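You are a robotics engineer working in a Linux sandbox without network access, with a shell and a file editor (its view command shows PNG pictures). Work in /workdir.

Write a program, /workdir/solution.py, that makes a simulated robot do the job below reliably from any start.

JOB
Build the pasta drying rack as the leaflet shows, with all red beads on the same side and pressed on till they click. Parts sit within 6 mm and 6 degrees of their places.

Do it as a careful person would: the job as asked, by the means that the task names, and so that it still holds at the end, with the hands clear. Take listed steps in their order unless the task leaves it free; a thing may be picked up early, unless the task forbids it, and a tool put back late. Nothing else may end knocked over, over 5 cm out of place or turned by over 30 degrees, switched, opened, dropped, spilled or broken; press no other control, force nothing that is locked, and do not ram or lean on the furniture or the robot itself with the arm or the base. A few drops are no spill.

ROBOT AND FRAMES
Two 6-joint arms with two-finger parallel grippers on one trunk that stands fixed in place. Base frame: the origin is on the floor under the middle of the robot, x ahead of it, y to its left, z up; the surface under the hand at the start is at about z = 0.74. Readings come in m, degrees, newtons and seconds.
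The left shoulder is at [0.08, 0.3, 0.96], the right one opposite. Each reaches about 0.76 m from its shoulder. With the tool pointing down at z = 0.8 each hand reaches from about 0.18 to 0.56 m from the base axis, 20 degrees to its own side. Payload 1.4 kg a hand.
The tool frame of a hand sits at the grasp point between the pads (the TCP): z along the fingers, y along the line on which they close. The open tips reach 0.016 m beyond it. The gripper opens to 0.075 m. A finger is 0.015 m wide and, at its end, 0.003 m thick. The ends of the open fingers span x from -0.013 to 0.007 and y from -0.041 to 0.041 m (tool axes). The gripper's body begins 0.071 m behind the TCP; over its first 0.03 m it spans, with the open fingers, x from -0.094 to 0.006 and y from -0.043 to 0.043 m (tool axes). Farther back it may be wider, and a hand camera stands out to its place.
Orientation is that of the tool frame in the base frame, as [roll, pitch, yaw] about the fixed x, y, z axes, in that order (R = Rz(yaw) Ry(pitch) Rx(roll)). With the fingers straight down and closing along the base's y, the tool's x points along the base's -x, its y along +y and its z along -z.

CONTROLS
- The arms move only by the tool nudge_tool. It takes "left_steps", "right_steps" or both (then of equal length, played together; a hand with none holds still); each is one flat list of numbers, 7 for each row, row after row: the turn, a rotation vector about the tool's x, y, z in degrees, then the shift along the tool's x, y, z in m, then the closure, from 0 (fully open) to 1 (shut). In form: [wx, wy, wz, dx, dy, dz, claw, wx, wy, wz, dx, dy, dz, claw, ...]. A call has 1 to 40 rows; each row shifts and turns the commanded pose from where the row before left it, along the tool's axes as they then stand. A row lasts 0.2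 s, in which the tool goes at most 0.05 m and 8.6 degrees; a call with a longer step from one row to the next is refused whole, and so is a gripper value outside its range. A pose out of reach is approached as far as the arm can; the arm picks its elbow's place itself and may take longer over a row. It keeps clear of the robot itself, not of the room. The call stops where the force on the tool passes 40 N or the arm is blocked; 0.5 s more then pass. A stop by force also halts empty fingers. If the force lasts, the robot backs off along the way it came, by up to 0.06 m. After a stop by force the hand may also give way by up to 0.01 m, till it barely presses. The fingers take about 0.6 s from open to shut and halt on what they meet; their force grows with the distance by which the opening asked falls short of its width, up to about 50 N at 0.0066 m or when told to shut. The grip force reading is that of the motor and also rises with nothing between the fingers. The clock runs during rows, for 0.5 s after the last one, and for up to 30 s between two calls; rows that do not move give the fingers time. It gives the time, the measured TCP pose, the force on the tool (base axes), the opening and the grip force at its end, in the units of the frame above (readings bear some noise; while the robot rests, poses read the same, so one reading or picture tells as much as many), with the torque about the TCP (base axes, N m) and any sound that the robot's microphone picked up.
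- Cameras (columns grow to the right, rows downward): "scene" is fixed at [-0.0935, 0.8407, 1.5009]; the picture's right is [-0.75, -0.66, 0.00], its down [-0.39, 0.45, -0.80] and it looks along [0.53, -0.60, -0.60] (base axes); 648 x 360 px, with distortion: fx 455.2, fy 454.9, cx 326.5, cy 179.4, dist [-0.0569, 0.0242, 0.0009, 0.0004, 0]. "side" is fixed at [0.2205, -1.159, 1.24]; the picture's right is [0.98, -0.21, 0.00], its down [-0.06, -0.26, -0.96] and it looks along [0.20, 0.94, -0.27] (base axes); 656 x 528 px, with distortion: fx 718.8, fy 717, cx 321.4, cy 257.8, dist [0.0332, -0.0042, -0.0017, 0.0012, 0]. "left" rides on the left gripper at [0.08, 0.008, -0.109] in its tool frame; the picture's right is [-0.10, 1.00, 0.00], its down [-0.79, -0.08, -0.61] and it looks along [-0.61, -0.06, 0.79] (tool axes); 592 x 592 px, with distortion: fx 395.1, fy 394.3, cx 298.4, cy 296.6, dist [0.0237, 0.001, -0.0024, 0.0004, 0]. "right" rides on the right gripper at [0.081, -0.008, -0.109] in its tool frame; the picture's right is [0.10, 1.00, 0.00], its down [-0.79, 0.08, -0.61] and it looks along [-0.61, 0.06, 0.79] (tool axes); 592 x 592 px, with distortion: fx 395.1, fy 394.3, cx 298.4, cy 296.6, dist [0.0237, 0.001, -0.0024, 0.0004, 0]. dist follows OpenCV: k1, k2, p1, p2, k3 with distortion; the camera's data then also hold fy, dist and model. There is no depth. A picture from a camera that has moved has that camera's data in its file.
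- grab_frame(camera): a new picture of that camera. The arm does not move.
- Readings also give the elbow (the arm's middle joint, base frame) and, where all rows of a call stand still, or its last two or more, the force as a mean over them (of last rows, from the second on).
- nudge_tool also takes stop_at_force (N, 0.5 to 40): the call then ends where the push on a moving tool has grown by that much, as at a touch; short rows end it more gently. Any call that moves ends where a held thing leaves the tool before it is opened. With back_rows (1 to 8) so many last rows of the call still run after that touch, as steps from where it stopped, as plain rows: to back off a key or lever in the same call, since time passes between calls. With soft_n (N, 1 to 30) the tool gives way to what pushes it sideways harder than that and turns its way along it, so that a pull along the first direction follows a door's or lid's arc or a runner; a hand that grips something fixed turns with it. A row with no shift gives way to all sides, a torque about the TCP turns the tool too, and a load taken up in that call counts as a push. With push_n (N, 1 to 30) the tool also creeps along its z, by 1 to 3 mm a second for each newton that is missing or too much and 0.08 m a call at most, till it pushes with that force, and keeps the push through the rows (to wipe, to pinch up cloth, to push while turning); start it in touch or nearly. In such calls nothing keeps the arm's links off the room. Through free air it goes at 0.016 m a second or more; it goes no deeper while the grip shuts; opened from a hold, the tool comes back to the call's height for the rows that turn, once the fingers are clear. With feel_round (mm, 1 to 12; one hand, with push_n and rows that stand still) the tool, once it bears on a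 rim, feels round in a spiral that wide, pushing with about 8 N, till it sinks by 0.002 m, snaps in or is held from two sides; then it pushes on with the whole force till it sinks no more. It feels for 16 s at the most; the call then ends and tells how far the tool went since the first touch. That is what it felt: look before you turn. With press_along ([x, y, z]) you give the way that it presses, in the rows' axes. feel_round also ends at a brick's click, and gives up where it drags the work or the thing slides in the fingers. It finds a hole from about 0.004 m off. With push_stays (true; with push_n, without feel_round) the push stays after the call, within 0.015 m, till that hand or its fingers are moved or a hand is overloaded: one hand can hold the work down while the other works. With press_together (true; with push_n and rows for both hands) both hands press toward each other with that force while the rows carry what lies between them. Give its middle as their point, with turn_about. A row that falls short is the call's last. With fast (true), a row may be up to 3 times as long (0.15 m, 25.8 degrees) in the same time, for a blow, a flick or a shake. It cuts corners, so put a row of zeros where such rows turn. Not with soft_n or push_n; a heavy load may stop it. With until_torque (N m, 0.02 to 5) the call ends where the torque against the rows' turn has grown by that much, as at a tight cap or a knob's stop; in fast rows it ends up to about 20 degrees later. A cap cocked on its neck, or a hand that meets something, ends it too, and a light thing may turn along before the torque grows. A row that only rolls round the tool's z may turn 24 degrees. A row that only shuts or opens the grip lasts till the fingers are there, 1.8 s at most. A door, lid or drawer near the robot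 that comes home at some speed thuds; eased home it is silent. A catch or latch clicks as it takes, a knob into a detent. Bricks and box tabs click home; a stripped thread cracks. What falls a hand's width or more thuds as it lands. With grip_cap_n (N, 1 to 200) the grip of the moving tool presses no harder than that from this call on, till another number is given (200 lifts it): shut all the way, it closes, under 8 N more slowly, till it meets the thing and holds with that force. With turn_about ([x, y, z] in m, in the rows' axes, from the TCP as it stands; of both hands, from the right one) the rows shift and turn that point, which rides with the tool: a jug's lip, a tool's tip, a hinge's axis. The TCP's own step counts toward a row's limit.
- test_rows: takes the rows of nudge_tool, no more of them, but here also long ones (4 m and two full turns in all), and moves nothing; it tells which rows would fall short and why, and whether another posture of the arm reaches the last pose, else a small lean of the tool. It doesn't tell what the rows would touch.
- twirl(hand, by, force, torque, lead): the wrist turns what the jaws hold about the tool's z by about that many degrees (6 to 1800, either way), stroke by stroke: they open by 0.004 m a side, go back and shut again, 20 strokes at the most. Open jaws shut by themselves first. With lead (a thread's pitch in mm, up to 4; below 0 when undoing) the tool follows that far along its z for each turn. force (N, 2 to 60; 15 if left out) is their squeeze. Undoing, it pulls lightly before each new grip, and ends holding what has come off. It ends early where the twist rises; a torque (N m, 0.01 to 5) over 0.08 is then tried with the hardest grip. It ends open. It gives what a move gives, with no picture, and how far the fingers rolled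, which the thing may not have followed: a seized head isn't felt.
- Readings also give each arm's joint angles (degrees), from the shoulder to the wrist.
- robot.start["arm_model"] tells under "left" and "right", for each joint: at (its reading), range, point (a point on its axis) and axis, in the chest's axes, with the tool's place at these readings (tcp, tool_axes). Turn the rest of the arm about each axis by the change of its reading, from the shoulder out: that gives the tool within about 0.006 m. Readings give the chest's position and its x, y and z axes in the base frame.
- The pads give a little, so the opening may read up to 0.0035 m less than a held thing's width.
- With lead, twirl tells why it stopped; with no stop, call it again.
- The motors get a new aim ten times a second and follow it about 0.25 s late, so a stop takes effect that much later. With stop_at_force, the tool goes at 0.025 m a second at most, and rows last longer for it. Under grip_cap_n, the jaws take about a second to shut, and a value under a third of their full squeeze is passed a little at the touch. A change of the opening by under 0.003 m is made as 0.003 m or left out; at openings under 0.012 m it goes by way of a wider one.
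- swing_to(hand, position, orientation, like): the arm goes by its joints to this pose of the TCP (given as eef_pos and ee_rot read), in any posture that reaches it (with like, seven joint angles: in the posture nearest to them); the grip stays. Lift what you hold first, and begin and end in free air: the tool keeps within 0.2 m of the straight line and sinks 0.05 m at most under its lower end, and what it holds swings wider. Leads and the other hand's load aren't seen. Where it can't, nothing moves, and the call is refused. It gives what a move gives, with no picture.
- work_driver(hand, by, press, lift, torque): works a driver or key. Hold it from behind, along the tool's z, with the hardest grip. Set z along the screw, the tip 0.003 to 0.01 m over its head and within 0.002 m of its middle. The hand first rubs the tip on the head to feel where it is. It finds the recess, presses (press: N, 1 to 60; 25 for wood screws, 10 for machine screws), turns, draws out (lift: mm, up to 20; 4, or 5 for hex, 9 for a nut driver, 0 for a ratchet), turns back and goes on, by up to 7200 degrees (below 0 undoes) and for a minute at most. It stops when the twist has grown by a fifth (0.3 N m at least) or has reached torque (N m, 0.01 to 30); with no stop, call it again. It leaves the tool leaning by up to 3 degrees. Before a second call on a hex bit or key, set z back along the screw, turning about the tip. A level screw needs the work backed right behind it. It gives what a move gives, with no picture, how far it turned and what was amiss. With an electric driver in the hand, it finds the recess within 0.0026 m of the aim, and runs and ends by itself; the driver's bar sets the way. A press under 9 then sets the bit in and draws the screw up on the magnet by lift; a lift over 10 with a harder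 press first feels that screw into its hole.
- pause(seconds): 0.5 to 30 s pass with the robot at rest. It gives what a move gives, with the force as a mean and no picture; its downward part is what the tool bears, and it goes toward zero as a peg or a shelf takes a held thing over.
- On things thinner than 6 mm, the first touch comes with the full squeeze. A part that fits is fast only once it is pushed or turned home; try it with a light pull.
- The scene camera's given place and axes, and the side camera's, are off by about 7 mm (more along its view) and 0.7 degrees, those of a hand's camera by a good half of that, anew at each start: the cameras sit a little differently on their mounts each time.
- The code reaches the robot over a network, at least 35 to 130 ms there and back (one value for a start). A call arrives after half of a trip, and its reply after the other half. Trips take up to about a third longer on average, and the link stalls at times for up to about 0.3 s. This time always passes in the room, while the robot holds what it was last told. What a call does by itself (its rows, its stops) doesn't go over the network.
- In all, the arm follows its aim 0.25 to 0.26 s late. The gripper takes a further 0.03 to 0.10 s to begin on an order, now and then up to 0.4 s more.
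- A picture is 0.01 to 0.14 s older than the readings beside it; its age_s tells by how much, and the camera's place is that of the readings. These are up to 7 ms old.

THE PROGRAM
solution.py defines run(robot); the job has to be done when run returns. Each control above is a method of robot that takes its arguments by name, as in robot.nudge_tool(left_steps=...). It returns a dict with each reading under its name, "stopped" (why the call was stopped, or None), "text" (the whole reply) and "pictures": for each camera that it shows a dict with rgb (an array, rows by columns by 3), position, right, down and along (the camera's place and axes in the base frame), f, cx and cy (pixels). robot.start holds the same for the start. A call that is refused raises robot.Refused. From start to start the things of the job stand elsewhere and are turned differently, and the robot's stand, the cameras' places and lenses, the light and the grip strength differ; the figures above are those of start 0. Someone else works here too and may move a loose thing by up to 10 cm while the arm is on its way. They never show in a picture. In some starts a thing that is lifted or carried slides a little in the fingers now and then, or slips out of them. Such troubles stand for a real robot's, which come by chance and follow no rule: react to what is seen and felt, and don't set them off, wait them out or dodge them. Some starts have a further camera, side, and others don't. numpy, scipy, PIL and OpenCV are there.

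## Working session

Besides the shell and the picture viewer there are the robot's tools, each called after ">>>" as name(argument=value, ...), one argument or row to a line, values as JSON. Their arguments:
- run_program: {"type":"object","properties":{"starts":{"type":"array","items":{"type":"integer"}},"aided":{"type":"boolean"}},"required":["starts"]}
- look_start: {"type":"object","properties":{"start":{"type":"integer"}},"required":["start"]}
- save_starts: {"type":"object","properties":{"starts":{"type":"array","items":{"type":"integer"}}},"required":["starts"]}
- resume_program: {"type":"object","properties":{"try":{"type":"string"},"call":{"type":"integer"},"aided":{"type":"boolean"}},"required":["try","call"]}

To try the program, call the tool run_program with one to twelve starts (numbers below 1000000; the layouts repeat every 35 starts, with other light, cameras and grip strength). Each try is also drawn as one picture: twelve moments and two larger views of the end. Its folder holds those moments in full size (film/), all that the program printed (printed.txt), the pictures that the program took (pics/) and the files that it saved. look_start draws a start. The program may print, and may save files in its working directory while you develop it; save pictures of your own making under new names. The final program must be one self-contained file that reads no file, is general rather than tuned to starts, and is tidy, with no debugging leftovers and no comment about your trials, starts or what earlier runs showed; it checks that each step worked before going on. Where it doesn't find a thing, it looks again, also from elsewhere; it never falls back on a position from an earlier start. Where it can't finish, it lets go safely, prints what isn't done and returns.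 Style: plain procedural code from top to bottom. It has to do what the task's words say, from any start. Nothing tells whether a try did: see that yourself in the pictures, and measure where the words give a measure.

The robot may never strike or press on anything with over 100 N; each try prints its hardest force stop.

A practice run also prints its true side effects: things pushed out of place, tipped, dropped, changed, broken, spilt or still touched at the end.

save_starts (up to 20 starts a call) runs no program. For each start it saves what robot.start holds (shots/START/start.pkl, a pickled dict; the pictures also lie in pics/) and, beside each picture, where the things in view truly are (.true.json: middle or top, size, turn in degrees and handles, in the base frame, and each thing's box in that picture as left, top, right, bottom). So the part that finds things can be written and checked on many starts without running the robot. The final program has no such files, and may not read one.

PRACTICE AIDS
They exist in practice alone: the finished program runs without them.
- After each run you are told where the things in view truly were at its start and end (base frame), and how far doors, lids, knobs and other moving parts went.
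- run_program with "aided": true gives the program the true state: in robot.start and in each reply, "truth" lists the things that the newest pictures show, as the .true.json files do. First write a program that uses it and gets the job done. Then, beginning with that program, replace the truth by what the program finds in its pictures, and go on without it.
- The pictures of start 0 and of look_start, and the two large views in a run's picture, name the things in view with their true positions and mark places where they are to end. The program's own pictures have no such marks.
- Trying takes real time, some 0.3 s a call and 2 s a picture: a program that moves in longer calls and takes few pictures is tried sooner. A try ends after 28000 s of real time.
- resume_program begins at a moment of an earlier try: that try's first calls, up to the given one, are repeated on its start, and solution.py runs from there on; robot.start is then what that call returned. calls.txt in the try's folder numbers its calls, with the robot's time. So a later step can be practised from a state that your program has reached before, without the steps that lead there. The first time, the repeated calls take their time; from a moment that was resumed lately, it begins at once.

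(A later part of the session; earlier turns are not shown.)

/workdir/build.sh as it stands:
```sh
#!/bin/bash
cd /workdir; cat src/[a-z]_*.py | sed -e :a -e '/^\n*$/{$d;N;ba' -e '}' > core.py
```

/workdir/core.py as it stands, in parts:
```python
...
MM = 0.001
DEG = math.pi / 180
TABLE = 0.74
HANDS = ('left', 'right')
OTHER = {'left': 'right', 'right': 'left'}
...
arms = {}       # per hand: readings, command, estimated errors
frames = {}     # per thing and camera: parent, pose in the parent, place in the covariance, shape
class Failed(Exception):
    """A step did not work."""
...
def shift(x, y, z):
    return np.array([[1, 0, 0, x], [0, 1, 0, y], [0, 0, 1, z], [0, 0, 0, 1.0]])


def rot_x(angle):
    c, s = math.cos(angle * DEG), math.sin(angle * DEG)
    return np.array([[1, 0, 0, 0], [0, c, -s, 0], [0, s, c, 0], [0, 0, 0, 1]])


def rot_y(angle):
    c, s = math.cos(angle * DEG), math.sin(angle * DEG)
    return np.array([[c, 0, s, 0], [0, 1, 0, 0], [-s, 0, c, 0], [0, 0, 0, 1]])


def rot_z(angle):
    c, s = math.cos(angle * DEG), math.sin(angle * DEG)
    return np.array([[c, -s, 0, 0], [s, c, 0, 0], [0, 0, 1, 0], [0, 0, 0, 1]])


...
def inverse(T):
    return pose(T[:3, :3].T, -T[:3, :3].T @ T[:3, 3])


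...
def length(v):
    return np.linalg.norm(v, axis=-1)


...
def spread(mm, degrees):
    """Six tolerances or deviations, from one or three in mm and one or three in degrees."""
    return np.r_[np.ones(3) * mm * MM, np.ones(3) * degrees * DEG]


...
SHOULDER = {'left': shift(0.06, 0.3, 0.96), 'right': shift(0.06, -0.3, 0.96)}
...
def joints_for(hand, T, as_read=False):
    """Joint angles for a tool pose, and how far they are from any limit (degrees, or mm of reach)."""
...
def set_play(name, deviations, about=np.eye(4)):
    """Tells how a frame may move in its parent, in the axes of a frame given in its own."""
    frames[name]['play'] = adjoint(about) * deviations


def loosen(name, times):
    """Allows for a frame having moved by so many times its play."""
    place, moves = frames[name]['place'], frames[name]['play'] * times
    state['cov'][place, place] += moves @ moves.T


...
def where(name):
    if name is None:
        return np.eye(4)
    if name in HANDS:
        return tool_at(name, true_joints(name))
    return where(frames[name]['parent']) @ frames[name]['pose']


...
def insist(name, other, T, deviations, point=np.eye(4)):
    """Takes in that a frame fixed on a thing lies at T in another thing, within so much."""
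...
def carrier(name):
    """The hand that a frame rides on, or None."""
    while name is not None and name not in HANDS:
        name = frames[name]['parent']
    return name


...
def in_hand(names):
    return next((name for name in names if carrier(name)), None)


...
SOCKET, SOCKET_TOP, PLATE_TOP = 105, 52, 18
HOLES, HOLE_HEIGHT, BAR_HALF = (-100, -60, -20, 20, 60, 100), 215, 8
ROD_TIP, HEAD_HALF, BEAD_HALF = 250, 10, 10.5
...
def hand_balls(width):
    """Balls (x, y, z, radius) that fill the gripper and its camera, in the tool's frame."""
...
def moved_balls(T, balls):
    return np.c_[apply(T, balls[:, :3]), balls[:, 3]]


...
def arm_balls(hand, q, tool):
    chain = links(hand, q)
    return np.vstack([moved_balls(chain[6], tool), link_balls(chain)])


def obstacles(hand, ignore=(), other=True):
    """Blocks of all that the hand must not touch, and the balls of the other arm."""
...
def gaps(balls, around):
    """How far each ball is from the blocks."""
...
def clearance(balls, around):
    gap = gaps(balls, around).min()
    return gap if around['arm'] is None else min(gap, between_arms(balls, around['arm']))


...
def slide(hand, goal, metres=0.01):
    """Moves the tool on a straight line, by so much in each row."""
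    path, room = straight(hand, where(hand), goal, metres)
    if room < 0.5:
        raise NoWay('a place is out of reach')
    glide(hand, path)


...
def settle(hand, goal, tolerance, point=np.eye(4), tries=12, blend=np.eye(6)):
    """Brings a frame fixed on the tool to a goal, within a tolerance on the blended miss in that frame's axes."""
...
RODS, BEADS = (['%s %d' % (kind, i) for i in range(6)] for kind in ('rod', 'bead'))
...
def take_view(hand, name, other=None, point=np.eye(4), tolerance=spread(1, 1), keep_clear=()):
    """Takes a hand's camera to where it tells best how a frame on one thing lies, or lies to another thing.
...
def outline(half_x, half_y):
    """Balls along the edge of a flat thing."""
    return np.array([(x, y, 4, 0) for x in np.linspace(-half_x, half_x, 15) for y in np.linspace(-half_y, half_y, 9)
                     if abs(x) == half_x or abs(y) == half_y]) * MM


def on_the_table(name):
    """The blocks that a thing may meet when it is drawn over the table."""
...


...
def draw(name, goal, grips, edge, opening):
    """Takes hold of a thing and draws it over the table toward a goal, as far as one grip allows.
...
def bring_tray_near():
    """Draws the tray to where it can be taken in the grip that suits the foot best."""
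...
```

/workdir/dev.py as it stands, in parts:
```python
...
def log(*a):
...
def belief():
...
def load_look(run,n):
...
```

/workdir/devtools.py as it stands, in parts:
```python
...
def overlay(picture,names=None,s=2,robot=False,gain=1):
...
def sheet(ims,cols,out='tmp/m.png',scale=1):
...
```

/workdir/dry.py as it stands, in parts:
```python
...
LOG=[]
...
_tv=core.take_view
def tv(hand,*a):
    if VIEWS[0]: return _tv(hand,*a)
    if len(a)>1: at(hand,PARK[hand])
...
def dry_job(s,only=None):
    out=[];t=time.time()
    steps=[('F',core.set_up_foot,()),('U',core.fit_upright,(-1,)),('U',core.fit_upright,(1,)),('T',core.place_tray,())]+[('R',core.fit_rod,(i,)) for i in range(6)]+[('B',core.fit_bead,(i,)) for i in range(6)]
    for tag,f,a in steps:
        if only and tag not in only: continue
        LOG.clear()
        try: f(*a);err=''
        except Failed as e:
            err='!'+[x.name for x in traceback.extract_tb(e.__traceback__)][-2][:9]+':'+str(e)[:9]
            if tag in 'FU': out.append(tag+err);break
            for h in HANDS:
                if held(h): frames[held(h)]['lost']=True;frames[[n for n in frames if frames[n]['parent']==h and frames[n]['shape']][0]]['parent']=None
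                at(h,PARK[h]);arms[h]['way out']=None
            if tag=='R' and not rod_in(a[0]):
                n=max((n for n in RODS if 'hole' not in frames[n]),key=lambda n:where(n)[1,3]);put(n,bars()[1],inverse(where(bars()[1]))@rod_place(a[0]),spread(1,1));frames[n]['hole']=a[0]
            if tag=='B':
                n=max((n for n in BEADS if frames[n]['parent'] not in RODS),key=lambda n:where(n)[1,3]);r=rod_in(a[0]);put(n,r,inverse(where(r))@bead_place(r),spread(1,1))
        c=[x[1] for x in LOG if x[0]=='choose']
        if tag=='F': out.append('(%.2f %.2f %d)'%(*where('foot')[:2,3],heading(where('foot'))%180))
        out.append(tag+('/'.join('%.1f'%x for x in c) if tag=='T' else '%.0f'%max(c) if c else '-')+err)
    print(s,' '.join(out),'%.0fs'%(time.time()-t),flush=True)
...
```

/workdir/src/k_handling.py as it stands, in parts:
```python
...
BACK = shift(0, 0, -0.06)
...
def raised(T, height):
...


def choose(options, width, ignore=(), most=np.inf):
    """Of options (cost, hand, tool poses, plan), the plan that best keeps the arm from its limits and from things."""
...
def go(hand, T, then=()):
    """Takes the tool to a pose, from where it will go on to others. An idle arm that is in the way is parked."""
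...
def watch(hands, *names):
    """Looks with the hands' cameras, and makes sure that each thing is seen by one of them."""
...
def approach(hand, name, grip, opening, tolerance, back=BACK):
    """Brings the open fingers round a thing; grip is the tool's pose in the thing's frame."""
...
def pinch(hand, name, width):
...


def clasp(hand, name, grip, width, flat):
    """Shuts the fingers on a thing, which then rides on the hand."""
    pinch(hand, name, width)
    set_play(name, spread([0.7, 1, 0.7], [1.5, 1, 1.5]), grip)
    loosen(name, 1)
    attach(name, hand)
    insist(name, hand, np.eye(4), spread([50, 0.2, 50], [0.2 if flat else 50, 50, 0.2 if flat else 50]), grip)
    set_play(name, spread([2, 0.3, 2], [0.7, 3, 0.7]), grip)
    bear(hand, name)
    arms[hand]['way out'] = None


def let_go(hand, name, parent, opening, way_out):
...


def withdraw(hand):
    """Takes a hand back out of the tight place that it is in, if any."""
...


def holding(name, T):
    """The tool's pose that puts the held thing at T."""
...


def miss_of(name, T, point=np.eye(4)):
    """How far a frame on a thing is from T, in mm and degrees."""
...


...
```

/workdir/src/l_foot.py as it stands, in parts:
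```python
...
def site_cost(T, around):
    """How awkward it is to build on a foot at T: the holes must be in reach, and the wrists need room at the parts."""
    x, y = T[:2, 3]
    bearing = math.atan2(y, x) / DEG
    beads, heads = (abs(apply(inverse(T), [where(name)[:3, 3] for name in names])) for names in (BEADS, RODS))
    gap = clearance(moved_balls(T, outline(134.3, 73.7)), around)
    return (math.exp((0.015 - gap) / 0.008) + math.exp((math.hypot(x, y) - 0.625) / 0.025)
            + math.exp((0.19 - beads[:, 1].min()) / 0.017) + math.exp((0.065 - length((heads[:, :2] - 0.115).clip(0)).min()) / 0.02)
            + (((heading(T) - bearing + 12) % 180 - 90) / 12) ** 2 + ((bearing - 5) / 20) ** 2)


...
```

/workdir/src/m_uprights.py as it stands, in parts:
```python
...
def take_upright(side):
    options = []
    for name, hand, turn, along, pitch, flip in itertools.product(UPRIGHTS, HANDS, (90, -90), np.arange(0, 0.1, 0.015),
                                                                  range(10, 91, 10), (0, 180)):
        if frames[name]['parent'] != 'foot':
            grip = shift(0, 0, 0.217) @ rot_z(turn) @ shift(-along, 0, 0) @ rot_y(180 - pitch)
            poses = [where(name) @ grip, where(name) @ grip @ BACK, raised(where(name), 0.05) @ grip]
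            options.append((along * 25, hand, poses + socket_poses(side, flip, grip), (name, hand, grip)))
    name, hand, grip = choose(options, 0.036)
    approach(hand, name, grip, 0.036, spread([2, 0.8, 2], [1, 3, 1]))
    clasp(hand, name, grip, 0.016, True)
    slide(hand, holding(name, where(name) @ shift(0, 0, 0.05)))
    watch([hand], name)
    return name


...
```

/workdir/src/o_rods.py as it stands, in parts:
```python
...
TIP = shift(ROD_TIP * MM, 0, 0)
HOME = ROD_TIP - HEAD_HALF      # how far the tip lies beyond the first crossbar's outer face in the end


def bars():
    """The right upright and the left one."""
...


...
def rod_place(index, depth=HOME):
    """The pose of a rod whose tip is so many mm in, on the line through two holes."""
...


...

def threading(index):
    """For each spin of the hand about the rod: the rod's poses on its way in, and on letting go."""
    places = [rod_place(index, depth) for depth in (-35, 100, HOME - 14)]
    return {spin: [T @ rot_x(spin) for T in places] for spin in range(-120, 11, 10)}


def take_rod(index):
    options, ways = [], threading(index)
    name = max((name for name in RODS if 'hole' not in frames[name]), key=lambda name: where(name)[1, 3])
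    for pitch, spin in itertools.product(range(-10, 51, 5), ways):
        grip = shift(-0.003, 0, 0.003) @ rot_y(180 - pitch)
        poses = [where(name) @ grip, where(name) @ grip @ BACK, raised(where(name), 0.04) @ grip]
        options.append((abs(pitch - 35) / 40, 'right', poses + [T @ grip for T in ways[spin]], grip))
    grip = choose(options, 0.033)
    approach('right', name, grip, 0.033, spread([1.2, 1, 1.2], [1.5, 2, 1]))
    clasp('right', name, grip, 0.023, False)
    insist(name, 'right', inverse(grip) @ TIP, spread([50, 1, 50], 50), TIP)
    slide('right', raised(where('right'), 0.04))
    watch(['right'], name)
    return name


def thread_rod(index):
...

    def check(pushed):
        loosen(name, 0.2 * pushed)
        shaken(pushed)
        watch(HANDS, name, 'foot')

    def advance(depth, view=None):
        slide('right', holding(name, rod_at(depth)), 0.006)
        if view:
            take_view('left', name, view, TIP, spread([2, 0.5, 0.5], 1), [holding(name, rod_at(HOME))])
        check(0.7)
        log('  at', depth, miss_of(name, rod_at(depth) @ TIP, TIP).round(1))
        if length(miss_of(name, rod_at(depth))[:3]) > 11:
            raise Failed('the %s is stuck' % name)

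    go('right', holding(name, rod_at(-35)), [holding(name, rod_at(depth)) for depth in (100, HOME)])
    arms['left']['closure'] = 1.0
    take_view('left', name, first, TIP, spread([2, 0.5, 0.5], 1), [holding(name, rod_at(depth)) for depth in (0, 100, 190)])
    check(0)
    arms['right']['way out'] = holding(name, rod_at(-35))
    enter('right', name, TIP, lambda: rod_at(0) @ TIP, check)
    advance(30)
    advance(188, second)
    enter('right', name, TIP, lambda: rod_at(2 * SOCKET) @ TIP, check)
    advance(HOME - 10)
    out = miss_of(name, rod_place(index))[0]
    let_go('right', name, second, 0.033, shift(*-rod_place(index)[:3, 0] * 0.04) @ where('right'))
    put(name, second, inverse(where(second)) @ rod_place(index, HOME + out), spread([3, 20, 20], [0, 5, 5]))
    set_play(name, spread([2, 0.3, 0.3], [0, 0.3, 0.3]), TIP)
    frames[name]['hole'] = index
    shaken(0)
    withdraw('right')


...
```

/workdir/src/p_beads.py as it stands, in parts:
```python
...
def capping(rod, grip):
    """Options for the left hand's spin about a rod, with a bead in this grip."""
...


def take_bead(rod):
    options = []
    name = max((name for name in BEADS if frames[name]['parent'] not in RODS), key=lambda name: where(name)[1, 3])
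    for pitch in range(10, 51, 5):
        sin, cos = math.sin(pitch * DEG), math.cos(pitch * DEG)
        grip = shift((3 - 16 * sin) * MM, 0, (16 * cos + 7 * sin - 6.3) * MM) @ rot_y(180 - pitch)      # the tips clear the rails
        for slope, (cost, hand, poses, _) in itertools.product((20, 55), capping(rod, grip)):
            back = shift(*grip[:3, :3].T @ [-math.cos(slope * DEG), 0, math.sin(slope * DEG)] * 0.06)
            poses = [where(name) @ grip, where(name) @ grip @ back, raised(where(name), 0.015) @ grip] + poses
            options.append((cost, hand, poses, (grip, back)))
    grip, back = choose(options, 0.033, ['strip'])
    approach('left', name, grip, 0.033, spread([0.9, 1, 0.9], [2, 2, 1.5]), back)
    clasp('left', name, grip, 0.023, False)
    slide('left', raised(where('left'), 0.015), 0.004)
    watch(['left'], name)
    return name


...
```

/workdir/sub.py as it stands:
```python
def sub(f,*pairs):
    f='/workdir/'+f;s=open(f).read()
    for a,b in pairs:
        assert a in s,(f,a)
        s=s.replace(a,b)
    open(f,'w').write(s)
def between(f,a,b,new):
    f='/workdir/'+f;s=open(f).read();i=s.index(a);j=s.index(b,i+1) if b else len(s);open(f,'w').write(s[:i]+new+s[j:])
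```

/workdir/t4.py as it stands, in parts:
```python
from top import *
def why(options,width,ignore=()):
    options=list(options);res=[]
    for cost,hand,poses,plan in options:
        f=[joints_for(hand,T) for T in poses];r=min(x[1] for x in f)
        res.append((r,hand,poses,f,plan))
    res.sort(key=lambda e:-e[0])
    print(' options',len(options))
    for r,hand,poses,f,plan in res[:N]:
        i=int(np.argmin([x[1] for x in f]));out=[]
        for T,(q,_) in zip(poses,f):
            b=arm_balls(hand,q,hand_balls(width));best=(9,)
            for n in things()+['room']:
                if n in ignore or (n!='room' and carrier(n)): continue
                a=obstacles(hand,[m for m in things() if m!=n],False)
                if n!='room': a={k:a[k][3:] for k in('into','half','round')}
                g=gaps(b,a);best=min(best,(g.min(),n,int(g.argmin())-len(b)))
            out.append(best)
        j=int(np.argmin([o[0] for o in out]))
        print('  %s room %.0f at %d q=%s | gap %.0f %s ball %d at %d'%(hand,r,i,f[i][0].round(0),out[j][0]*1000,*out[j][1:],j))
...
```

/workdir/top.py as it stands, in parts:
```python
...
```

```bash
cd /workdir; cat > src/n_tray.py <<'EOF'
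# ---------------------------------------------------------------- the tray

TILTS = (0, 8, 16, 24)      # far from the shoulder the hand has to lean, and the tray tips with it


def tray_grips():
    """Grips on the tray's walls, each with how much its weight twists it between the pads."""
    for wall, across in zip((0, 90, 180, 270), (54.5, 77.5) * 2):
        for along, turn, pitch in itertools.product((0, -25, 25), (0, 180), range(-30, 61, 10)):
            tips = rot_z(wall) @ shift(along * MM, across * MM, (7.5 + 0.08 * abs(pitch)) * MM) @ rot_z(turn)
            yield tips @ rot_y(180 - pitch) @ shift(0, 0, -0.015), abs(along) / 50 + across / 100


def tipped(grip, tilt, height=0):
    """A turn of the tray that lifts its far side, about a line so many mm up the gripped wall."""
    x, y, _ = grip[:3, 1] * (grip[:3, 1] @ grip[:3, 3])
    wall = round(math.atan2(-x, y) / math.pi * 2) * 90
    hinge = rot_z(wall) @ shift(0, (78 if wall % 180 else 55) * MM, height * MM)
    return hinge @ rot_x(-tilt) @ inverse(hinge)


def tray_place(flip=0, out=0, height=0):
    """The tray's pose so many mm toward the robot from its place, and above it."""
    return where('foot') @ shift(0, math.copysign(out * MM, -where('foot')[0, 1]), (PLATE_TOP + height) * MM) @ rot_z(flip)


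def laying(hand, grips):
    """Options for the way to lay the tray down, for each of these grips."""
    for flip in (0, 180):
        places = [tray_place(flip, out, height) for out, height in ((0, 4), (0, 45), (50, 45), (90, 45), (150, 45))]
        for grip, tilt in itertools.product(grips, TILTS):
            yield tilt / 12, hand, list(places @ (tipped(grip, tilt) @ grip)), (flip, tilt)


def take_tray():
    options, T = [], where('tray')
    for (grip, twist), hand in itertools.product(tray_grips(), HANDS):
        leans = [(tilt, tipped(grip, tilt, 13)) for tilt in TILTS]
        leans = [(tilt, lean) for tilt, lean in leans if joints_for(hand, T @ lean @ grip)[1] > 2]
        for (tilt, lean), (cost, _, poses, _) in itertools.product(leans, laying(hand, [grip]) if leans else ()):
            taking = [raised(T, 0.004) @ lean @ grip, T @ lean @ grip @ BACK, raised(T, 0.05) @ lean @ grip]
            options.append((twist + cost + tilt / 12, hand, taking + poses, (hand, grip, lean, tilt)))
    hand, grip, lean, tilt = choose(options, 0.02, ['tray'])
    log('tilt', tilt)
    approach(hand, 'tray', lean @ grip, 0.02, spread([3, 2, 2], [1.5, 3, 1.5]))
    pinch(hand, 'tray', 0.002)
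    frames['tray']['pose'] = frames['tray']['pose'] @ lean
    clasp(hand, 'tray', grip, True)
    slide(hand, raised(where(hand), 0.05))
    watch([hand], 'tray')


def place_tray():
    """Lays the tray on the middle of the foot."""
    if not in_hand(['tray']):
        take_tray()
    hand = carrier('tray')
    eye, grip = OTHER[hand], inverse(frames['tray']['pose'])
    flip, tilt = choose(laying(hand, [grip]), 0.02)
    log('tilt', tilt)

    def tray_at(out, height):
        return tray_place(flip, out, height) @ tipped(grip, tilt)

    way = [holding('tray', tray_at(out, height)) for out, height in ((150, 45), (70, 45), (0, 45), (0, 0))]
    go(hand, way[0], way)
    take_view(eye, 'tray', 'foot', keep_clear=way)
    watch([hand, eye], 'tray', 'foot')
    slide(hand, holding('tray', tray_at(0, 45)), 0.007)
    arms[hand]['way out'] = where(hand)
    take_view(eye, 'tray', 'foot', keep_clear=way[2:])
    for height in (40, 10, 2, -2):
        watch([hand, eye], 'tray', 'foot')
        log(' ', height, miss_of('tray', tray_at(0, 0)).round(1))
        slide(hand, holding('tray', tray_at(0, height)), 0.005)
        if height > 0:
            settle(hand, tray_at(0, height), spread([1.2, 1.2, 2], 1.2), frames['tray']['pose'])
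    let_go(hand, 'tray', 'foot', 0.015 + tilt / 4000, raised(where(hand), 0.04))
    frames['tray']['pose'] = frames['tray']['pose'] @ tipped(grip, -tilt)
    set_play('tray', spread([3, 3, 0], [0, 0, 1.5]))
    loosen('tray', 1)
    insist('tray', 'foot', inverse(where('foot')) @ tray_place(flip), spread([50, 50, 0.3], [0.2, 0.2, 50]))
    withdraw(hand)
    watch([eye, hand], 'tray', 'foot')
    miss = miss_of('tray', tray_place(flip))
    log('tray', miss.round(1))
    if length(miss[:2]) > 3.5 or abs(miss[5]) > 3.5:
        raise Failed('the tray is off the middle')


EOF
python - <<'EOF'
from sub import *
sub('src/k_handling.py',('''def clasp(hand, name, grip, width, flat):
    """Shuts the fingers on a thing, which then rides on the hand."""
    pinch(hand, name, width)
''','''def clasp(hand, name, grip, flat):
    """Lets a thing that the fingers have pinched ride on the hand."""
'''))
sub('src/m_uprights.py',("    clasp(hand, name, grip, 0.016, True)","    pinch(hand, name, 0.016)\n    clasp(hand, name, grip, True)"))
sub('src/o_rods.py',("    clasp('right', name, grip, 0.023, False)","    pinch('right', name, 0.023)\n    clasp('right', name, grip, False)"))
sub('src/p_beads.py',("    clasp('left', name, grip, 0.023, False)","    pinch('left', name, 0.023)\n    clasp('left', name, grip, False)"))
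sub('dry.py',("if tag=='T' else","+str([x[1] for x in LOG if x[0]=='tilt']) if tag=='T' else"))
sub('t4.py',("N=4","N=2"))
EOF
./build.sh; python t4.py FUT 3 10 14 16 17 5 13 19 53 &  python t4.py FUT 20 22 29 30 8 31; wait
```

```text
Traceback (most recent call last):
  File "/workdir/t4.py", line 30, in <module>
    dry_job(s,sys.argv[1])
    ~~~~~~~^^^^^^^^^^^^^^^
  File "/workdir/dry.py", line 52, in dry_job
    try: f(*a);err=''
         ~^^^^
  File "/workdir/core.py", line 1640, in place_tray
    take_view(eye, 'tray', 'foot', keep_clear=way)
    ~~~~~~~~~^^^^^^^^^^^^^^^^^^^^^^^^^^^^^^^^^^^^^
TypeError: tv() got an unexpected keyword argument 'keep_clear'
Traceback (most recent call last):
  File "/workdir/t4.py", line 30, in <module>
    dry_job(s,sys.argv[1])
    ~~~~~~~^^^^^^^^^^^^^^^
  File "/workdir/dry.py", line 52, in dry_job
    try: f(*a);err=''
         ~^^^^
  File "/workdir/core.py", line 1640, in place_tray
    take_view(eye, 'tray', 'foot', keep_clear=way)
    ~~~~~~~~~^^^^^^^^^^^^^^^^^^^^^^^^^^^^^^^^^^^^^
TypeError: tv() got an unexpected keyword argument 'keep_clear'
```

```bash
cd /workdir; sed -i 's/^def tv(hand,\*a):/def tv(hand,*a,**k):/; s/return _tv(hand,\*a)/return _tv(hand,*a,**k)/' dry.py; python t4.py FUT 3 10 14 16 17 5 13 19 53 &  python t4.py FUT 20 22 29 30 8 31; wait
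```

```text
3 (0.60 0.02 79) F1 U1 U0 T1.4/0.8[0, 8] 18s
5 (0.60 0.10 87) F2 U0 U0 T2.8/0.3[8, 0] 22s
8 (0.67 0.02 99) F- U2 U0 T2.8/2.3[0, 24] 42s
 options 1088
  left room 58 at 0 q=[19. 60. 76. -1.  3. 31.] | gap -47 upright 0 ball -11 at 3
  left room 58 at 7 q=[-43.  25. 117.   7.  27. -37.] | gap -48 upright 0 ball -11 at 3
10 (0.56 0.13 91) F1 U0 U0 Tinf[]!ch:no arm ca 13s
20 (0.62 0.06 83) F1 U1 U0 T1.6/0.9[0, 8] 18s
13 (0.61 0.07 84) F5 U0 U0 T4.5/0.8[24, 8] 22s
22 (0.59 -0.00 83) F1 U1 U0 T1.4/0.9[0, 8] 17s
14 (0.61 -0.00 77) F1 U1 U0 T2.1/1.4[0, 16] 15s
29 (0.60 0.13 84) F1 U0 U0 T2.7/0.2[16, 0] 20s
16 (0.62 -0.03 81) F3 U2 U0 T2.2/1.6[0, 16] 18s
17 (0.57 -0.06 71) F1 U1 U0 T2.0/1.4[0, 16] 17s
 options 368
  left room 24 at 4 q=[-59.  70.  49.   4.  21. -13.] | gap -29 upright 0 ball -11 at 3
  left room 24 at 4 q=[-59.  70.  49.   4.  21. -13.] | gap -29 upright 0 ball -11 at 3
30 (0.53 -0.22 55) F4 U2 U1 Tinf[]!ch:no arm ca 30s
19 (0.59 0.04 81) F5 U0 U0 T4.3/3.3[0, 8] 22s
53 (0.57 0.10 87) F1 U0 U0 T3.3/0.8[8, 0] 20s
 options 512
  left room 18 at 4 q=[-42.  72.  44.  12.  35. -24.] | gap -27 upright 1 ball -11 at 3
  left room 18 at 4 q=[-42.  72.  44.  12.  35. -24.] | gap -27 upright 1 ball -11 at 3
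31 (0.65 -0.01 89) F1 U2 U0 Tinf[]!ch:no arm ca 40s
```

```bash
cd /workdir; python - <<'EOF'
from sub import *
between('src/n_tray.py','def take_tray','    log(','''def bring_tray_near():
    """Draws the tray to a free place in front of the left shoulder, with a long wall toward it."""
    around, edge, now = on_the_table('tray'), outline(78, 55), where('tray')
    sites = {(reach, bearing): raised(SHOULDER['left'], TABLE - 0.96) @ rot_z(bearing) @ shift(reach, 0, 0) @ rot_z(90)
             for reach in np.arange(0.36, 0.6, 0.02) for bearing in range(-40, 50, 3)}

    def cost(key):
        gap = clearance(moved_balls(sites[key], edge), around)
        return math.exp((0.02 - gap) / 0.01) + math.exp((key[0] - 0.48) / 0.04) + 4 * length((sites[key] - now)[:2, 3])

    draw('tray', sites[min(sites, key=cost)], [(grip, 0.002) for grip, _ in tray_grips()], edge, 0.02)


def taking_tray():
    """Options for a grip that takes the tray from where it is and can lay it on the foot."""
    T = where('tray')
    for (grip, twist), hand in itertools.product(tray_grips(), HANDS):
        leans = [(tilt, tipped(grip, tilt, 13)) for tilt in TILTS]
        leans = [(tilt, lean) for tilt, lean in leans if joints_for(hand, T @ lean @ grip)[1] > 2]
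        for (tilt, lean), (cost, _, poses, _) in itertools.product(leans, laying(hand, [grip]) if leans else ()):
            taking = [raised(T, 0.004) @ lean @ grip, T @ lean @ grip @ BACK, raised(T, 0.05) @ lean @ grip]
            yield twist + cost + tilt / 12, hand, taking + poses, (hand, grip, lean, tilt)


def take_tray():
    for most in (4, 5, 6, np.inf):
        try:
            hand, grip, lean, tilt = choose(taking_tray(), 0.02, ['tray'], most)
            break
        except NoWay:
            if most == np.inf or frames['tray']['parent']:
                raise
            bring_tray_near()
''')
EOF
./build.sh; python t4.py FUT  10 13 19 &  python t4.py FUT 30 31; wait;  python t4.py FUTR 0 6 22 & python t4.py FUTR 28 44; wait
```

```text
10 (0.56 0.13 91) F1 U0 U0 T4.0/4.7/0.8/0.1[0, 0] 22s
30 (0.53 -0.22 55) F4 U2 U1 T4.0/8.1/4.6/3.4[0, 24] 35s
13 (0.61 0.07 84) F5 U0 U0 T4.0/4.7/1.4/0.8[0, 8] 20s
19 (0.59 0.04 81) F5 U0 U0 T4.0/2.5/1.4/0.7[0, 8] 25s
31 (0.65 -0.01 89) F1 U2 U0 T4.0/5.8/2.8/2.2[0, 24] 48s
 options 182
  right room 32 at 3 q=[  7.  31. 104. -24. -21. -86.] | gap -18 upright 0 ball -33 at 5
  right room 32 at 3 q=[  4.  28.  99.  -7.  -7. -86.] | gap -11 upright 0 ball -41 at 5
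 options 182
  right room 34 at 1 q=[ 22.  30. 106.  54.   2.  12.] | gap -17 upright 0 ball -33 at 5
  right room 33 at 3 q=[  6.  21. 109.  -9. -14. -85.] | gap -16 upright 0 ball -33 at 5
28 (0.57 0.08 85) F2 U0 U0 T0.7/0.2[0, 0] Rinf!ch:no arm ca Rinf!ch:no arm ca R3 R2 R2 R2 26s
 options 182
  right room 31 at 5 q=[ 32.  58.  54.   4. -39. -75.] | gap -17 upright 0 ball -32 at 5
  right room 31 at 3 q=[  3.  32. 102. -24.  -7. -87.] | gap -11 upright 0 ball -40 at 5
0 (0.60 0.07 84) F2 U0 U0 T1.9/0.5[0, 0] Rinf!ch:no arm ca R3 R2 R2 R2 R2 36s
 options 182
  right room 33 at 3 q=[  8.  27. 101.  -7. -13. -85.] | gap -30 room ball -12 at 0
  right room 32 at 3 q=[ 10.  29. 108. -26. -21. -86.] | gap -18 room ball -12 at 0
 options 182
  right room 34 at 3 q=[ 11.  21. 111.  -9. -20. -84.] | gap -17 upright 1 ball -33 at 5
  right room 33 at 3 q=[  9.  19. 112. -10. -14. -85.] | gap -28 room ball -12 at 0
 options 182
  right room 37 at 3 q=[ 11.  15. 110.   7. -20. -81.] | gap -15 room ball -12 at 0
  right room 35 at 3 q=[  9.  13. 112.   6. -13. -83.] | gap -27 room ball -12 at 0
 options 182
  right room 38 at 3 q=[ 13.   7. 120.   6. -21. -80.] | gap -14 room ball -12 at 0
  right room 36 at 3 q=[ 14.   5. 130. -13. -23. -82.] | gap -17 upright 1 ball -33 at 5
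 options 182
  right room 38 at 0 q=[ 10.  23. 137.  30.   1.   8.] | gap -13 room ball -12 at 0
  right room 37 at 3 q=[ 16.  -3. 138. -12. -25. -81.] | gap -13 room ball -12 at 0
 options 182
  right room 38 at 0 q=[  1.  23. 137.  30.  -0.  -1.] | gap -11 room ball -12 at 0
  right room 34 at 5 q=[ 51.  32.  76.  54. -37. -40.] | gap -11 room ball -12 at 0
44 (0.54 0.10 88) F1 U0 U0 T0.7/0.1[0, 0] Rinf!ch:no arm ca Rinf!ch:no arm ca Rinf!ch:no arm ca Rinf!ch:no arm ca Rinf!ch:no arm ca Rinf!ch:no arm ca 18s
 options 182
  right room 32 at 3 q=[  4.  29. 107. -25. -20. -86.] | gap -18 upright 1 ball -33 at 5
  right room 32 at 3 q=[  0.  26. 102.  -8.  -6. -86.] | gap -11 upright 1 ball -41 at 5
 options 182
  right room 34 at 3 q=[  5.  21. 110.  -9. -20. -84.] | gap -17 upright 1 ball -33 at 5
  right room 33 at 3 q=[  3.  19. 112. -10. -14. -85.] | gap -16 upright 1 ball -33 at 5
6 (0.58 0.05 82) F1 U0 U0 T0.9/0.3[0, 0] Rinf!ch:no arm ca Rinf!ch:no arm ca R3 R2 R2 R2 25s
 options 182
  right room 30 at 3 q=[ -3.  32.  93.  -5. -13. -88.] | gap -17 upright 1 ball -33 at 5
  right room 29 at 3 q=[ -3.  32. 102. -25. -13. -89.] | gap -18 upright 1 ball -33 at 5
22 (0.59 -0.00 83) F1 U1 U0 T1.4/0.9[0, 8] Rinf!ch:no arm ca R3 R2 R2 R2 R2 31s
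```

```bash
cd /workdir; python - <<'EOF'
from sub import *
between('src/o_rods.py','def threading','    def check(pushed)','''def threading(index, last):
    """For each spin of the hand about the rod: the rod's poses on its way in, up to a depth."""
    places = [rod_place(index, depth) for depth in (-35, 100, last)]
    return {spin: [T @ rot_x(spin) for T in places] for spin in range(-120, 11, 10)}


def rod_grip(pitch, spin=0):
    return rot_x(spin) @ shift(-0.003, 0, 0.003) @ rot_y(180 - pitch)


def grasp_rod(name, grip):
    approach('right', name, grip, 0.033, spread([1.2, 1, 1.2], [1.5, 2, 1]))
    pinch('right', name, 0.023)
    clasp('right', name, grip, False)
    insist(name, 'right', inverse(grip) @ TIP, spread([50, 1, 50], 50), TIP)


def take_rod(index):
    options, loose = [], [name for name in RODS if 'hole' not in frames[name]]
    for last, extra in ((THROUGH, 0), (HALFWAY, 2)):
        ways = threading(index, last)
        for name, pitch, spin in itertools.product(loose, range(-10, 51, 5), ways):
            grip, T = rod_grip(pitch), where(name)
            poses = [T @ grip, T @ grip @ BACK, raised(T, 0.04) @ grip] + [U @ grip for U in ways[spin]]
            options.append((extra + abs(pitch - 35) / 40 - T[1, 3], 'right', poses, (name, grip)))
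    name, grip = choose(options, 0.033)
    grasp_rod(name, grip)
    slide('right', raised(where('right'), 0.04))
    watch(['right'], name)
    return name


def change_grip(name, ahead):
    """Leaves a rod in the first crossbar, and takes its head anew in a grip that suits the poses ahead."""
    let_go('right', name, bars()[0], 0.033, where('right') @ BACK)
    set_play(name, spread([2, 0.5, 0.5], [0, 3, 3]), shift((ROD_TIP - HALFWAY + BAR_HALF) * MM, 0, 0))
    loosen(name, 1)
    withdraw('right')
    watch(HANDS, name, 'foot')
    grips = [(abs(pitch - 40) / 40, rod_grip(pitch, spin)) for pitch in range(20, 71, 10) for spin in range(-90, 91, 10)]
    grasp_rod(name, choose([(cost, 'right', [where(name) @ grip @ BACK] + [T @ grip for T in [where(name)] + ahead], grip)
                            for cost, grip in grips], 0.033, [name]))


def thread_rod(index):
    """Puts a rod through both crossbars and leaves it there."""
    name, (first, second) = in_hand(RODS) or take_rod(index), bars()
    spin, last = choose([(extra, 'right', [holding(name, T) for T in way], (spin, last))
                         for last, extra in ((THROUGH, 0), (HALFWAY, 2)) for spin, way in threading(index, last).items()], 0.033)
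    log('spin', spin, last)

    def rod_at(depth):
        return rod_place(index, depth) @ rot_x(spin)

''')
sub('src/o_rods.py',("lies beyond the first crossbar's outer face in the end\n","lies beyond the first crossbar's outer face in the end,\nTHROUGH, HALFWAY = 228, 130     # when the rod is let go, and when it is gripped anew if need be\n"),
("    advance(30)\n","    advance(30)\n    if last == HALFWAY:\n        advance(HALFWAY)\n        change_grip(name, [rod_at(depth) for depth in (188, THROUGH)])\n"),
("advance(HOME - 10)","advance(THROUGH)"),
("[holding(name, rod_at(depth)) for depth in (100, HOME)])","[holding(name, rod_at(depth)) for depth in (100, last)])"))
between('src/p_beads.py','def take_bead','    approach(','''def take_bead(rod):
    options, loose = [], [name for name in BEADS if frames[name]['parent'] not in RODS]
    for pitch in range(10, 51, 5):
        sin, cos = math.sin(pitch * DEG), math.cos(pitch * DEG)
        grip = shift((3 - 16 * sin) * MM, 0, (16 * cos + 7 * sin - 6.3) * MM) @ rot_y(180 - pitch)      # the tips clear the rails
        for name, slope, (cost, hand, poses, _) in itertools.product(loose, (20, 55), capping(rod, grip)):
            back = shift(*grip[:3, :3].T @ [-math.cos(slope * DEG), 0, math.sin(slope * DEG)] * 0.06)
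            poses = [where(name) @ grip, where(name) @ grip @ back, raised(where(name), 0.015) @ grip] + poses
            options.append((cost - where(name)[1, 3], hand, poses, (name, grip, back)))
    name, grip, back = choose(options, 0.033, ['strip'])
''')
sub('dry.py',("else '-')+err)","else '-')+'h'*any(x[0]=='spin' and x[2]==130 for x in LOG)+err)"))
EOF
./build.sh; python t4.py FUTRB 0 6 11 13 20 22 8 &  python t4.py FUTRB 28 44 29 33 30 31; wait
```

```text
28 (0.57 0.08 85) F2 U0 U0 T0.7/0.2[0, 0] R3h R3h R3h R2 R3 R2 B4 B3 B3 B3 B3 B3 58s
0 (0.60 0.07 84) F2 U0 U0 T1.9/0.5[0, 0] R3h R3h R2 R2 R2 R2 B4 B3 B3 B3 B4 B4 76s
29 (0.60 0.13 84) F1 U0 U0 T2.7/0.2[16, 0] R3 R3 R2 R2 R2 R1 B5 B5 B4 B4 B4 B4 67s
6 (0.58 0.05 82) F1 U0 U0 T0.9/0.3[0, 0] R3 R3 R3h R3 R3 R2 B3 B3 B3 B3 B2 B2 59s
 options 1820
  right room 29 at 3 q=[-34.   4. 111.  35. -10. -89.] | gap -24 room ball -12 at 0
  right room 29 at 3 q=[-34.   4. 111.  35. -10. -89.] | gap -24 room ball -12 at 0
 options 1456
  right room 29 at 3 q=[-34.  -5. 120.  35. -10. -89.] | gap -24 room ball -12 at 0
  right room 29 at 3 q=[-34.  -5. 120.  35. -10. -89.] | gap -24 room ball -12 at 0
 options 1092
  right room 29 at 3 q=[-34. -14. 127.  37. -11. -89.] | gap -24 room ball -12 at 0
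  right room 29 at 3 q=[-34. -14. 127.  37. -11. -89.] | gap -24 room ball -12 at 0
 options 728
  right room 29 at 3 q=[-34. -24. 134.  40. -11. -89.] | gap -24 room ball -12 at 0
  right room 29 at 3 q=[-34. -24. 134.  40. -11. -89.] | gap -24 room ball -12 at 0
 options 364
  right room 29 at 3 q=[-33. -34. 139.  46. -11. -89.] | gap -24 room ball -12 at 0
  right room 28 at 3 q=[-33. -43. 147.  36. -11. -89.] | gap -24 room ball -12 at 0
 options 1404
  left room 8 at 3 q=[-37.  79.  34. -23. -13.  90.] | gap -30 rod 2 ball -23 at 3
  left room 8 at 3 q=[-37.  79.  34. -23. -13.  90.] | gap -30 rod 2 ball -23 at 3
30 (0.53 -0.22 55) F4 U2 U1 T4.0/8.1/4.6/3.4[0, 24] R4h Rinf!ch:no arm ca Rinf!ch:no arm ca Rinf!ch:no arm ca Rinf!ch:no arm ca Rinf!ch:no arm ca Binf!ch:no arm ca B6 B4 B4 B3 B3 67s
 options 114
  right room 28 at 3 q=[ 15.  68.  55. -33.  14. -90.] | gap -20 upright 1 ball -49 at 3
  right room 28 at 1 q=[  3.  70.  51. -32.  36. -90.] | gap -16 upright 1 ball -61 at 3
 options 78
  right room 19 at 2 q=[  5.  73.  45. -28.  44. -90.] | gap -12 rod 3 ball -59 at 0
  right room 9 at 2 q=[  5.  85.  35. -46.  43. -89.] | gap -21 rod 3 ball -63 at 0
 options 1170
  left room 39 at 4 q=[-14.  40.  79.   1.   5.  79.] | gap -22 upright 0 ball -11 at 1
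  left room 38 at 4 q=[-12.  38.  81.  -1.  -2.  80.] | gap -33 upright 0 ball -11 at 1
 options 936
  left room 42 at 4 q=[-11.  35.  76.  20. -10.  76.] | gap -17 rod 0 ball -11 at 1
  left room 42 at 4 q=[-11.  35.  76.  20. -10.  76.] | gap -13 rod 0 ball -11 at 2
 options 702
  left room 44 at 4 q=[ -7.  35.  68.  39. -26.  74.] | gap -29 upright 0 ball -11 at 1
  left room 44 at 4 q=[ -7.  35.  68.  39. -26.  74.] | gap -13 rod 0 ball -11 at 2
 options 468
  left room 45 at 4 q=[ -9.  25.  83.  33. -25.  73.] | gap -13 rod 0 ball -11 at 1
  left room 45 at 4 q=[ -9.  25.  83.  33. -25.  73.] | gap -9 rod 0 ball -11 at 2
 options 234
  left room 44 at 4 q=[ -5.  17.  99.  23. -42.  74.] | gap -6 rod 0 ball -11 at 1
  left room 44 at 4 q=[ -5.  17.  99.  23. -42.  74.] | gap -2 rod 0 ball -11 at 2
8 (0.67 0.02 99) F- U2 U0 T2.8/2.3[0, 24] Rinfh!ch:no arm ca R4h R4 R3 R3 R3 Binf!ch:no arm ca Binf!ch:no arm ca Binf!ch:no arm ca Binf!ch:no arm ca Binf!ch:no arm ca Binf!ch:no arm ca 66s
11 (0.59 0.13 90) F2 U0 U0 T0.7/0.2[0, 0] R3 R3 R3 R2 R2 R2 B3 B3 B3 B3 B2 B3 65s
 options 936
  left room 37 at 4 q=[-13.  41.  64.  27. -11.  81.] | gap -25 rod 0 ball -11 at 1
  left room 37 at 4 q=[-13.  41.  64.  27. -11.  81.] | gap -21 rod 0 ball -11 at 2
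 options 702
  left room 36 at 4 q=[-12.  31.  82.  20. -17.  82.] | gap -22 rod 0 ball -11 at 1
  left room 36 at 4 q=[-12.  31.  82.  20. -17.  82.] | gap -18 rod 0 ball -11 at 2
 options 468
  left room 35 at 4 q=[ -9.  33.  71.  42. -31.  83.] | gap -19 rod 0 ball -11 at 1
  left room 35 at 4 q=[ -9.  33.  71.  42. -31.  83.] | gap -15 rod 0 ball -11 at 2
 options 234
  left room 33 at 4 q=[ -5.  24.  86.  36. -43.  85.] | gap -14 rod 0 ball -11 at 1
  left room 33 at 4 q=[ -5.  24.  86.  36. -43.  85.] | gap -9 rod 0 ball -11 at 2
31 (0.65 -0.01 89) F1 U2 U0 T4.0/5.8/2.8/2.2[0, 24] R4 R3 R3 R3 R2 R2 B4 B4 Binf!ch:no arm ca Binf!ch:no arm ca Binf!ch:no arm ca Binf!ch:no arm ca 74s
33 (0.57 0.04 82) F2 U0 U0 T0.8/0.2[0, 0] R3 R2 R2 R2 R2 R2 B4 B3 B3 B3 B3 B3 51s
13 (0.61 0.07 84) F5 U0 U0 T4.0/4.7/1.4/0.8[0, 8] R3 R3 R2 R2 R2 R2 B4 B4 B4 B3 B3 B3 59s
 options 2184
  right room 35 at 3 q=[  9.  31.  87.  14. -18. -83.] | gap -11 room ball -12 at 0
  right room 35 at 3 q=[  9.  31.  87.  14. -18. -83.] | gap -13 room ball -12 at 0
 options 1820
  right room 37 at 3 q=[ 10.  27.  86.  29. -17. -81.] | gap -11 room ball -12 at 0
  right room 37 at 3 q=[ 10.  27.  86.  29. -17. -81.] | gap -13 room ball -12 at 0
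 options 1456
  right room 38 at 3 q=[ 11.  19.  98.  26. -18. -80.] | gap -11 room ball -12 at 0
  right room 38 at 3 q=[ 11.  19.  98.  26. -18. -80.] | gap -13 room ball -12 at 0
 options 1092
  right room 39 at 3 q=[ 12.  11. 108.  24. -19. -79.] | gap -14 room ball -12 at 0
  right room 38 at 0 q=[ 10.  23. 137.  30.   1.   8.] | gap -13 room ball -12 at 0
 options 728
  right room 38 at 0 q=[ 10.  23. 137.  30.   1.   8.] | gap -13 room ball -12 at 0
  right room 38 at 0 q=[ 10.  23. 137.  30.   1.   8.] | gap -13 room ball -12 at 0
 options 364
  right room 38 at 0 q=[  1.  23. 137.  30.  -0.  -1.] | gap -11 room ball -12 at 0
  right room 38 at 0 q=[  1.  23. 137.  30.  -0.  -1.] | gap -11 room ball -12 at 0
44 (0.54 0.10 88) F1 U0 U0 T0.7/0.1[0, 0] Rinf!ch:no arm ca Rinf!ch:no arm ca Rinf!ch:no arm ca Rinf!ch:no arm ca Rinf!ch:no arm ca Rinf!ch:no arm ca B3 B3 B3 B2 B2 B2 43s
 options 234
  left room 30 at 4 q=[-9. 19. 89. 42. -9. 88.] | gap -2 rod 0 ball -11 at 1
  left room 30 at 4 q=[-9. 19. 89. 42. -9. 88.] | gap -1 rod 0 ball -11 at 2
20 (0.62 0.06 83) F1 U1 U0 T1.6/0.9[0, 8] R3 R3 R2 R2 R2 R2 B4 B4 B5 B6 B6 Binf!ch:no arm ca 59s
22 (0.59 -0.00 83) F1 U1 U0 T1.4/0.9[0, 8] R3 R3 R2 R2 R2 R2 B3 B3 B3 B3 B3 B2 55s
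```

```bash
cd /workdir; python - <<'EOF'
from sub import *
between('t4.py','def why','_ch=','''def why(options,width,ignore=()):
    res=[];around={h:obstacles(h,ignore,False) for h in HANDS};F=hand_balls(width)
    for cost,hand,poses,plan in list(options):
        f=[joints_for(hand,T) for T in poses];r=min(x[1] for x in f)
        if r>2:
            g=[gaps(arm_balls(hand,q,F),around[hand]) for q,_ in f];j=int(np.argmin([x.min() for x in g]))
            res.append((g[j].min(),j,int(g[j].argmin())-len(g[j]),r,f[j][0].round(0),poses[j][:3,3],poses[j][:3,2]))
    res.sort(key=lambda e:-e[0]);print(' options',len(res))
    for e in res[:N]: print('  gap %.3f at %d ball %d room %.0f'%e[:4],*e[4:])
    if STOP: raise SystemExit
STOP=True
''')
sub('t4.py',("        dry_job(s,sys.argv[1])","        try: dry_job(s,sys.argv[1])\n        except SystemExit: print(s,'stopped');pickle.dump(belief(),open('tmp/stop%d.pkl'%s,'wb'))"),("N=2","N=3"))
EOF
python t4.py FUTRB 44 20 8 &  python t4.py FUTRB 31 30; wait
```

```text
 options 549
  gap -0.010 at 0 ball -12 room 29 [-22.  19. 143.  27.   4.  23.] [ 0.22 -0.33  0.77] [-0.12  0.12 -0.98]
  gap -0.010 at 0 ball -12 room 29 [-22.  19. 143.  27.   4.  23.] [ 0.22 -0.33  0.77] [-0.12  0.12 -0.98]
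  gap -0.010 at 0 ball -12 room 29 [-22.  19. 143.  27.   4.  23.] [ 0.22 -0.33  0.77] [-0.12  0.12 -0.98]
30 stopped
 options 280
  gap -0.009 at 2 ball -11 room 31 [-40.  64.  59.  25. -34.  42.] [ 0.47 -0.13  0.78] [-0.01 -0.71 -0.71]
  gap -0.009 at 2 ball -11 room 30 [-40.  64.  59.  25. -34.  42.] [ 0.47 -0.13  0.78] [-0.01 -0.71 -0.71]
  gap -0.009 at 2 ball -11 room 29 [-40.  64.  59.  25. -34.  42.] [ 0.47 -0.13  0.78] [-0.01 -0.71 -0.71]
31 stopped
 options 13
  gap -0.006 at 3 ball -98 room 14 [ 10.  73.  46. -29.  39. -90.] [ 0.78 -0.1   0.97] [0.66 0.75 0.  ]
  gap -0.006 at 3 ball -99 room 7 [ 10.  71.  41. -12.  39. -90.] [ 0.78 -0.1   0.97] [ 0.64  0.75 -0.13]
  gap -0.006 at 3 ball -111 room 9 [ 10.  79.  43. -42.  39. -90.] [ 0.78 -0.1   0.97] [0.64 0.75 0.13]
8 stopped
 options 106
  gap -0.001 at 2 ball -11 room 18 [-30.  42.  93.  41.  -9.  63.] [0.42 0.1  0.78] [-0.01 -0.17 -0.98]
  gap -0.001 at 2 ball -11 room 30 [-30.  42.  93.  41.  -9.  63.] [0.42 0.1  0.78] [-0.01 -0.17 -0.98]
  gap -0.001 at 2 ball -11 room 30 [-30.  42.  93.  41.  -9.  63.] [0.42 0.1  0.78] [-0.01 -0.17 -0.98]
20 stopped
 options 874
  gap -0.011 at 0 ball -12 room 7 [  1.  23. 137.  30.  -0.  -1.] [ 0.24 -0.3   0.77] [-0.17 -0.01 -0.98]
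  gap -0.011 at 0 ball -12 room 24 [  1.  23. 137.  30.  -0.  -1.] [ 0.24 -0.3   0.77] [-0.17 -0.01 -0.98]
  gap -0.011 at 0 ball -12 room 30 [  1.  23. 137.  30.  -0.  -1.] [ 0.24 -0.3   0.77] [-0.17 -0.01 -0.98]
44 stopped
```

```bash
cd /workdir; python - <<'EOF'
from sub import *
between('src/p_beads.py','def take_bead','        for name, slope','''def take_bead(rod):
    options, loose = [], [name for name in BEADS if frames[name]['parent'] not in RODS]
    for pitch, lean in itertools.product(range(10, 51, 5), (0, 8, 16)):
        sin, cos, depth = math.sin(pitch * DEG), math.cos(pitch * DEG), 6.3 - lean / 10      # the tips clear the rails
        grip = rot_x(lean) @ shift((3 - 16 * sin) * MM, 0, (16 * cos + 7 * sin - depth) * MM) @ rot_y(180 - pitch)
''')
sub('src/p_beads.py',("options.append((cost - where(name)[1, 3], hand","options.append((cost + lean / 25 - where(name)[1, 3], hand"))
between('src/o_rods.py','def rod_grip','def change_grip','''def rod_grip(pitch, spin=0, along=-3):
    return rot_x(spin) @ shift(along * MM, 0, 0.003) @ rot_y(180 - pitch)


def grasp_rod(name, grip):
    approach('right', name, grip, 0.033, spread([1.2, 1, 1.2], [1.5, 2, 1]))
    pinch('right', name, 0.023 if grip[0, 3] < HEAD_HALF * MM else 0.012)
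    clasp('right', name, grip, False)
    insist(name, 'right', inverse(grip) @ TIP, spread([50, 1, 50], 50), TIP)


def take_rod(index):
    """Takes a rod by its head, or by its shaft where the head lies too near the trunk."""
    options, loose = [], [name for name in RODS if 'hole' not in frames[name]]
    for last, along, extra in ((THROUGH, -3, 0), (HALFWAY, -3, 2), (HALFWAY, 80, 2.5)):
        ways = threading(index, last)
        for name, pitch, spin in itertools.product(loose, range(0, 51, 5), ways):
            grip, T = rod_grip(pitch, 0, along), where(name)
            poses = [T @ grip, T @ grip @ BACK, raised(T, 0.04) @ grip] + [U @ grip for U in ways[spin]]
            options.append((extra + abs(pitch - 35) / 40 - T[1, 3], 'right', poses, (name, grip)))
    name, grip = choose(options, 0.033)
    grasp_rod(name, grip)
    slide('right', raised(where('right'), 0.04))
    watch(['right'], name)
    return name


''')
sub('src/o_rods.py',("228, 130 ","228, 100 "),("(-35, 100, last)]","(-35, last / 2, last)]"),("for depth in (100, last)])","for depth in (last / 2, last)])"))
sub('src/l_foot.py',("(0.19 - beads","(0.175 - beads"))
sub('dry.py',("x[2]==130","x[2]==100"))
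EOF
./build.sh; python t4.py FUTRB 44 20 8 &  python t4.py FUTRB 31 30; wait
```

```text
8 (0.66 0.03 92) F1 U2 U0 T2.7/2.2[0, 24] R4 R3 R3 R3 R3 R2 B4 B4 B4 B4 B3 B3 73s
 options 400
  gap -0.022 at 0 ball -12 room 8 [-61.  21. 135.  24.  -0. -15.] [ 0.16 -0.5   0.77] [ 0.  0. -1.]
  gap -0.022 at 0 ball -12 room 18 [-61.  21. 135.  24.  -0. -15.] [ 0.16 -0.5   0.77] [ 0.  0. -1.]
  gap -0.022 at 0 ball -12 room 28 [-61.  21. 135.  24.  -0. -15.] [ 0.16 -0.5   0.77] [ 0.  0. -1.]
30 stopped
31 (0.64 -0.01 89) F1 U2 U0 T4.0/5.8/2.8/2.2[0, 24] R3 R3 R3 R3 R2 R2 B4 B3 B4 B4 B4 B4 87s
20 (0.59 0.06 88) F- U1 U0 T1.2/0.5[0, 0] R3 R3 R2 R2 R2 R2 B3 B3 B4 B3 B3 B3 55s
44 (0.54 0.10 88) F1 U0 U0 T0.7/0.1[0, 0] R4h R4h R4 R4 R4 R4 B3 B3 B3 B2 B2 B2 61s
```

```bash
cd /workdir; python - <<'EOF'
from sub import *
sub('src/o_rods.py',("(HALFWAY, 80, 2.5)):","(HALFWAY, 80, 2.5), (HALFWAY, 120, 3)):"),("product(loose, range(0, 51, 5), ways)","product(loose, range(-10, 51, 5), ways)"))
EOF
./build.sh; (python t4.py FUTR 30 > tmp/d30.txt &) ; cat > shares.py <<'EOF'
import re,sys,collections,numpy as np
D=collections.defaultdict(list)
for r in sys.argv[1:]:
    for l in open(f'runs/{r}/out.txt'):
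        if ' look ' in l:
            for n,s,c in re.findall(r'([a-z]+)\d?:([\d.]+)/(\d+)',l): D[n].append((float(s),int(c),r[4:],l.split()[0]))
for n,v in D.items():
    s=np.array([x[0] for x in v if x[1]>0]);print(n,len(v),np.percentile(s,[0,5,25,50,90]).round(2),[x for x in sorted(v) if x[1]>0][:4])
EOF
python shares.py 032_start26; cat > t.py <<'EOF'
from dev import *
ims=[]
for n in (507,291):
    p=load_look('032_start26',n);ims.append(overlay(p,s=1,gain=1.6))
sheet(ims,2)
EOF
python t.py
```

```text
foot 160 [0.34 0.58 0.7  0.76 0.86] [(0.34, 505, 'start26', '509'), (0.35, 493, 'start26', '507'), (0.35, 499, 'start26', '511'), (0.42, 499, 'start26', '334')]
holder 6 [0.69 0.7  0.72 0.75 0.78] [(0.69, 291, 'start26', '88'), (0.72, 322, 'start26', '90'), (0.74, 644, 'start26', '52'), (0.76, 575, 'start26', '49')]
upright 30 [0.69 0.7  0.73 0.82 0.89] [(0.69, 291, 'start26', '88'), (0.7, 405, 'start26', '63'), (0.71, 358, 'start26', '49'), (0.72, 296, 'start26', '124')]
tray 15 [0.26 0.51 0.74 0.77 0.87] [(0.26, 103, 'start26', '143'), (0.62, 146, 'start26', '138'), (0.72, 146, 'start26', '158'), (0.73, 83, 'start26', '166')]
cradle 15 [0.54 0.57 0.61 0.63 0.71] [(0.54, 479, 'start26', '413'), (0.59, 398, 'start26', '466'), (0.61, 401, 'start26', '183'), (0.61, 460, 'start26', '359')]
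rod 131 [0.21 0.63 0.75 0.79 0.91] [(0.21, 57, 'start26', '291'), (0.38, 47, 'start26', '234'), (0.41, 46, 'start26', '243'), (0.56, 94, 'start26', '403')]
```

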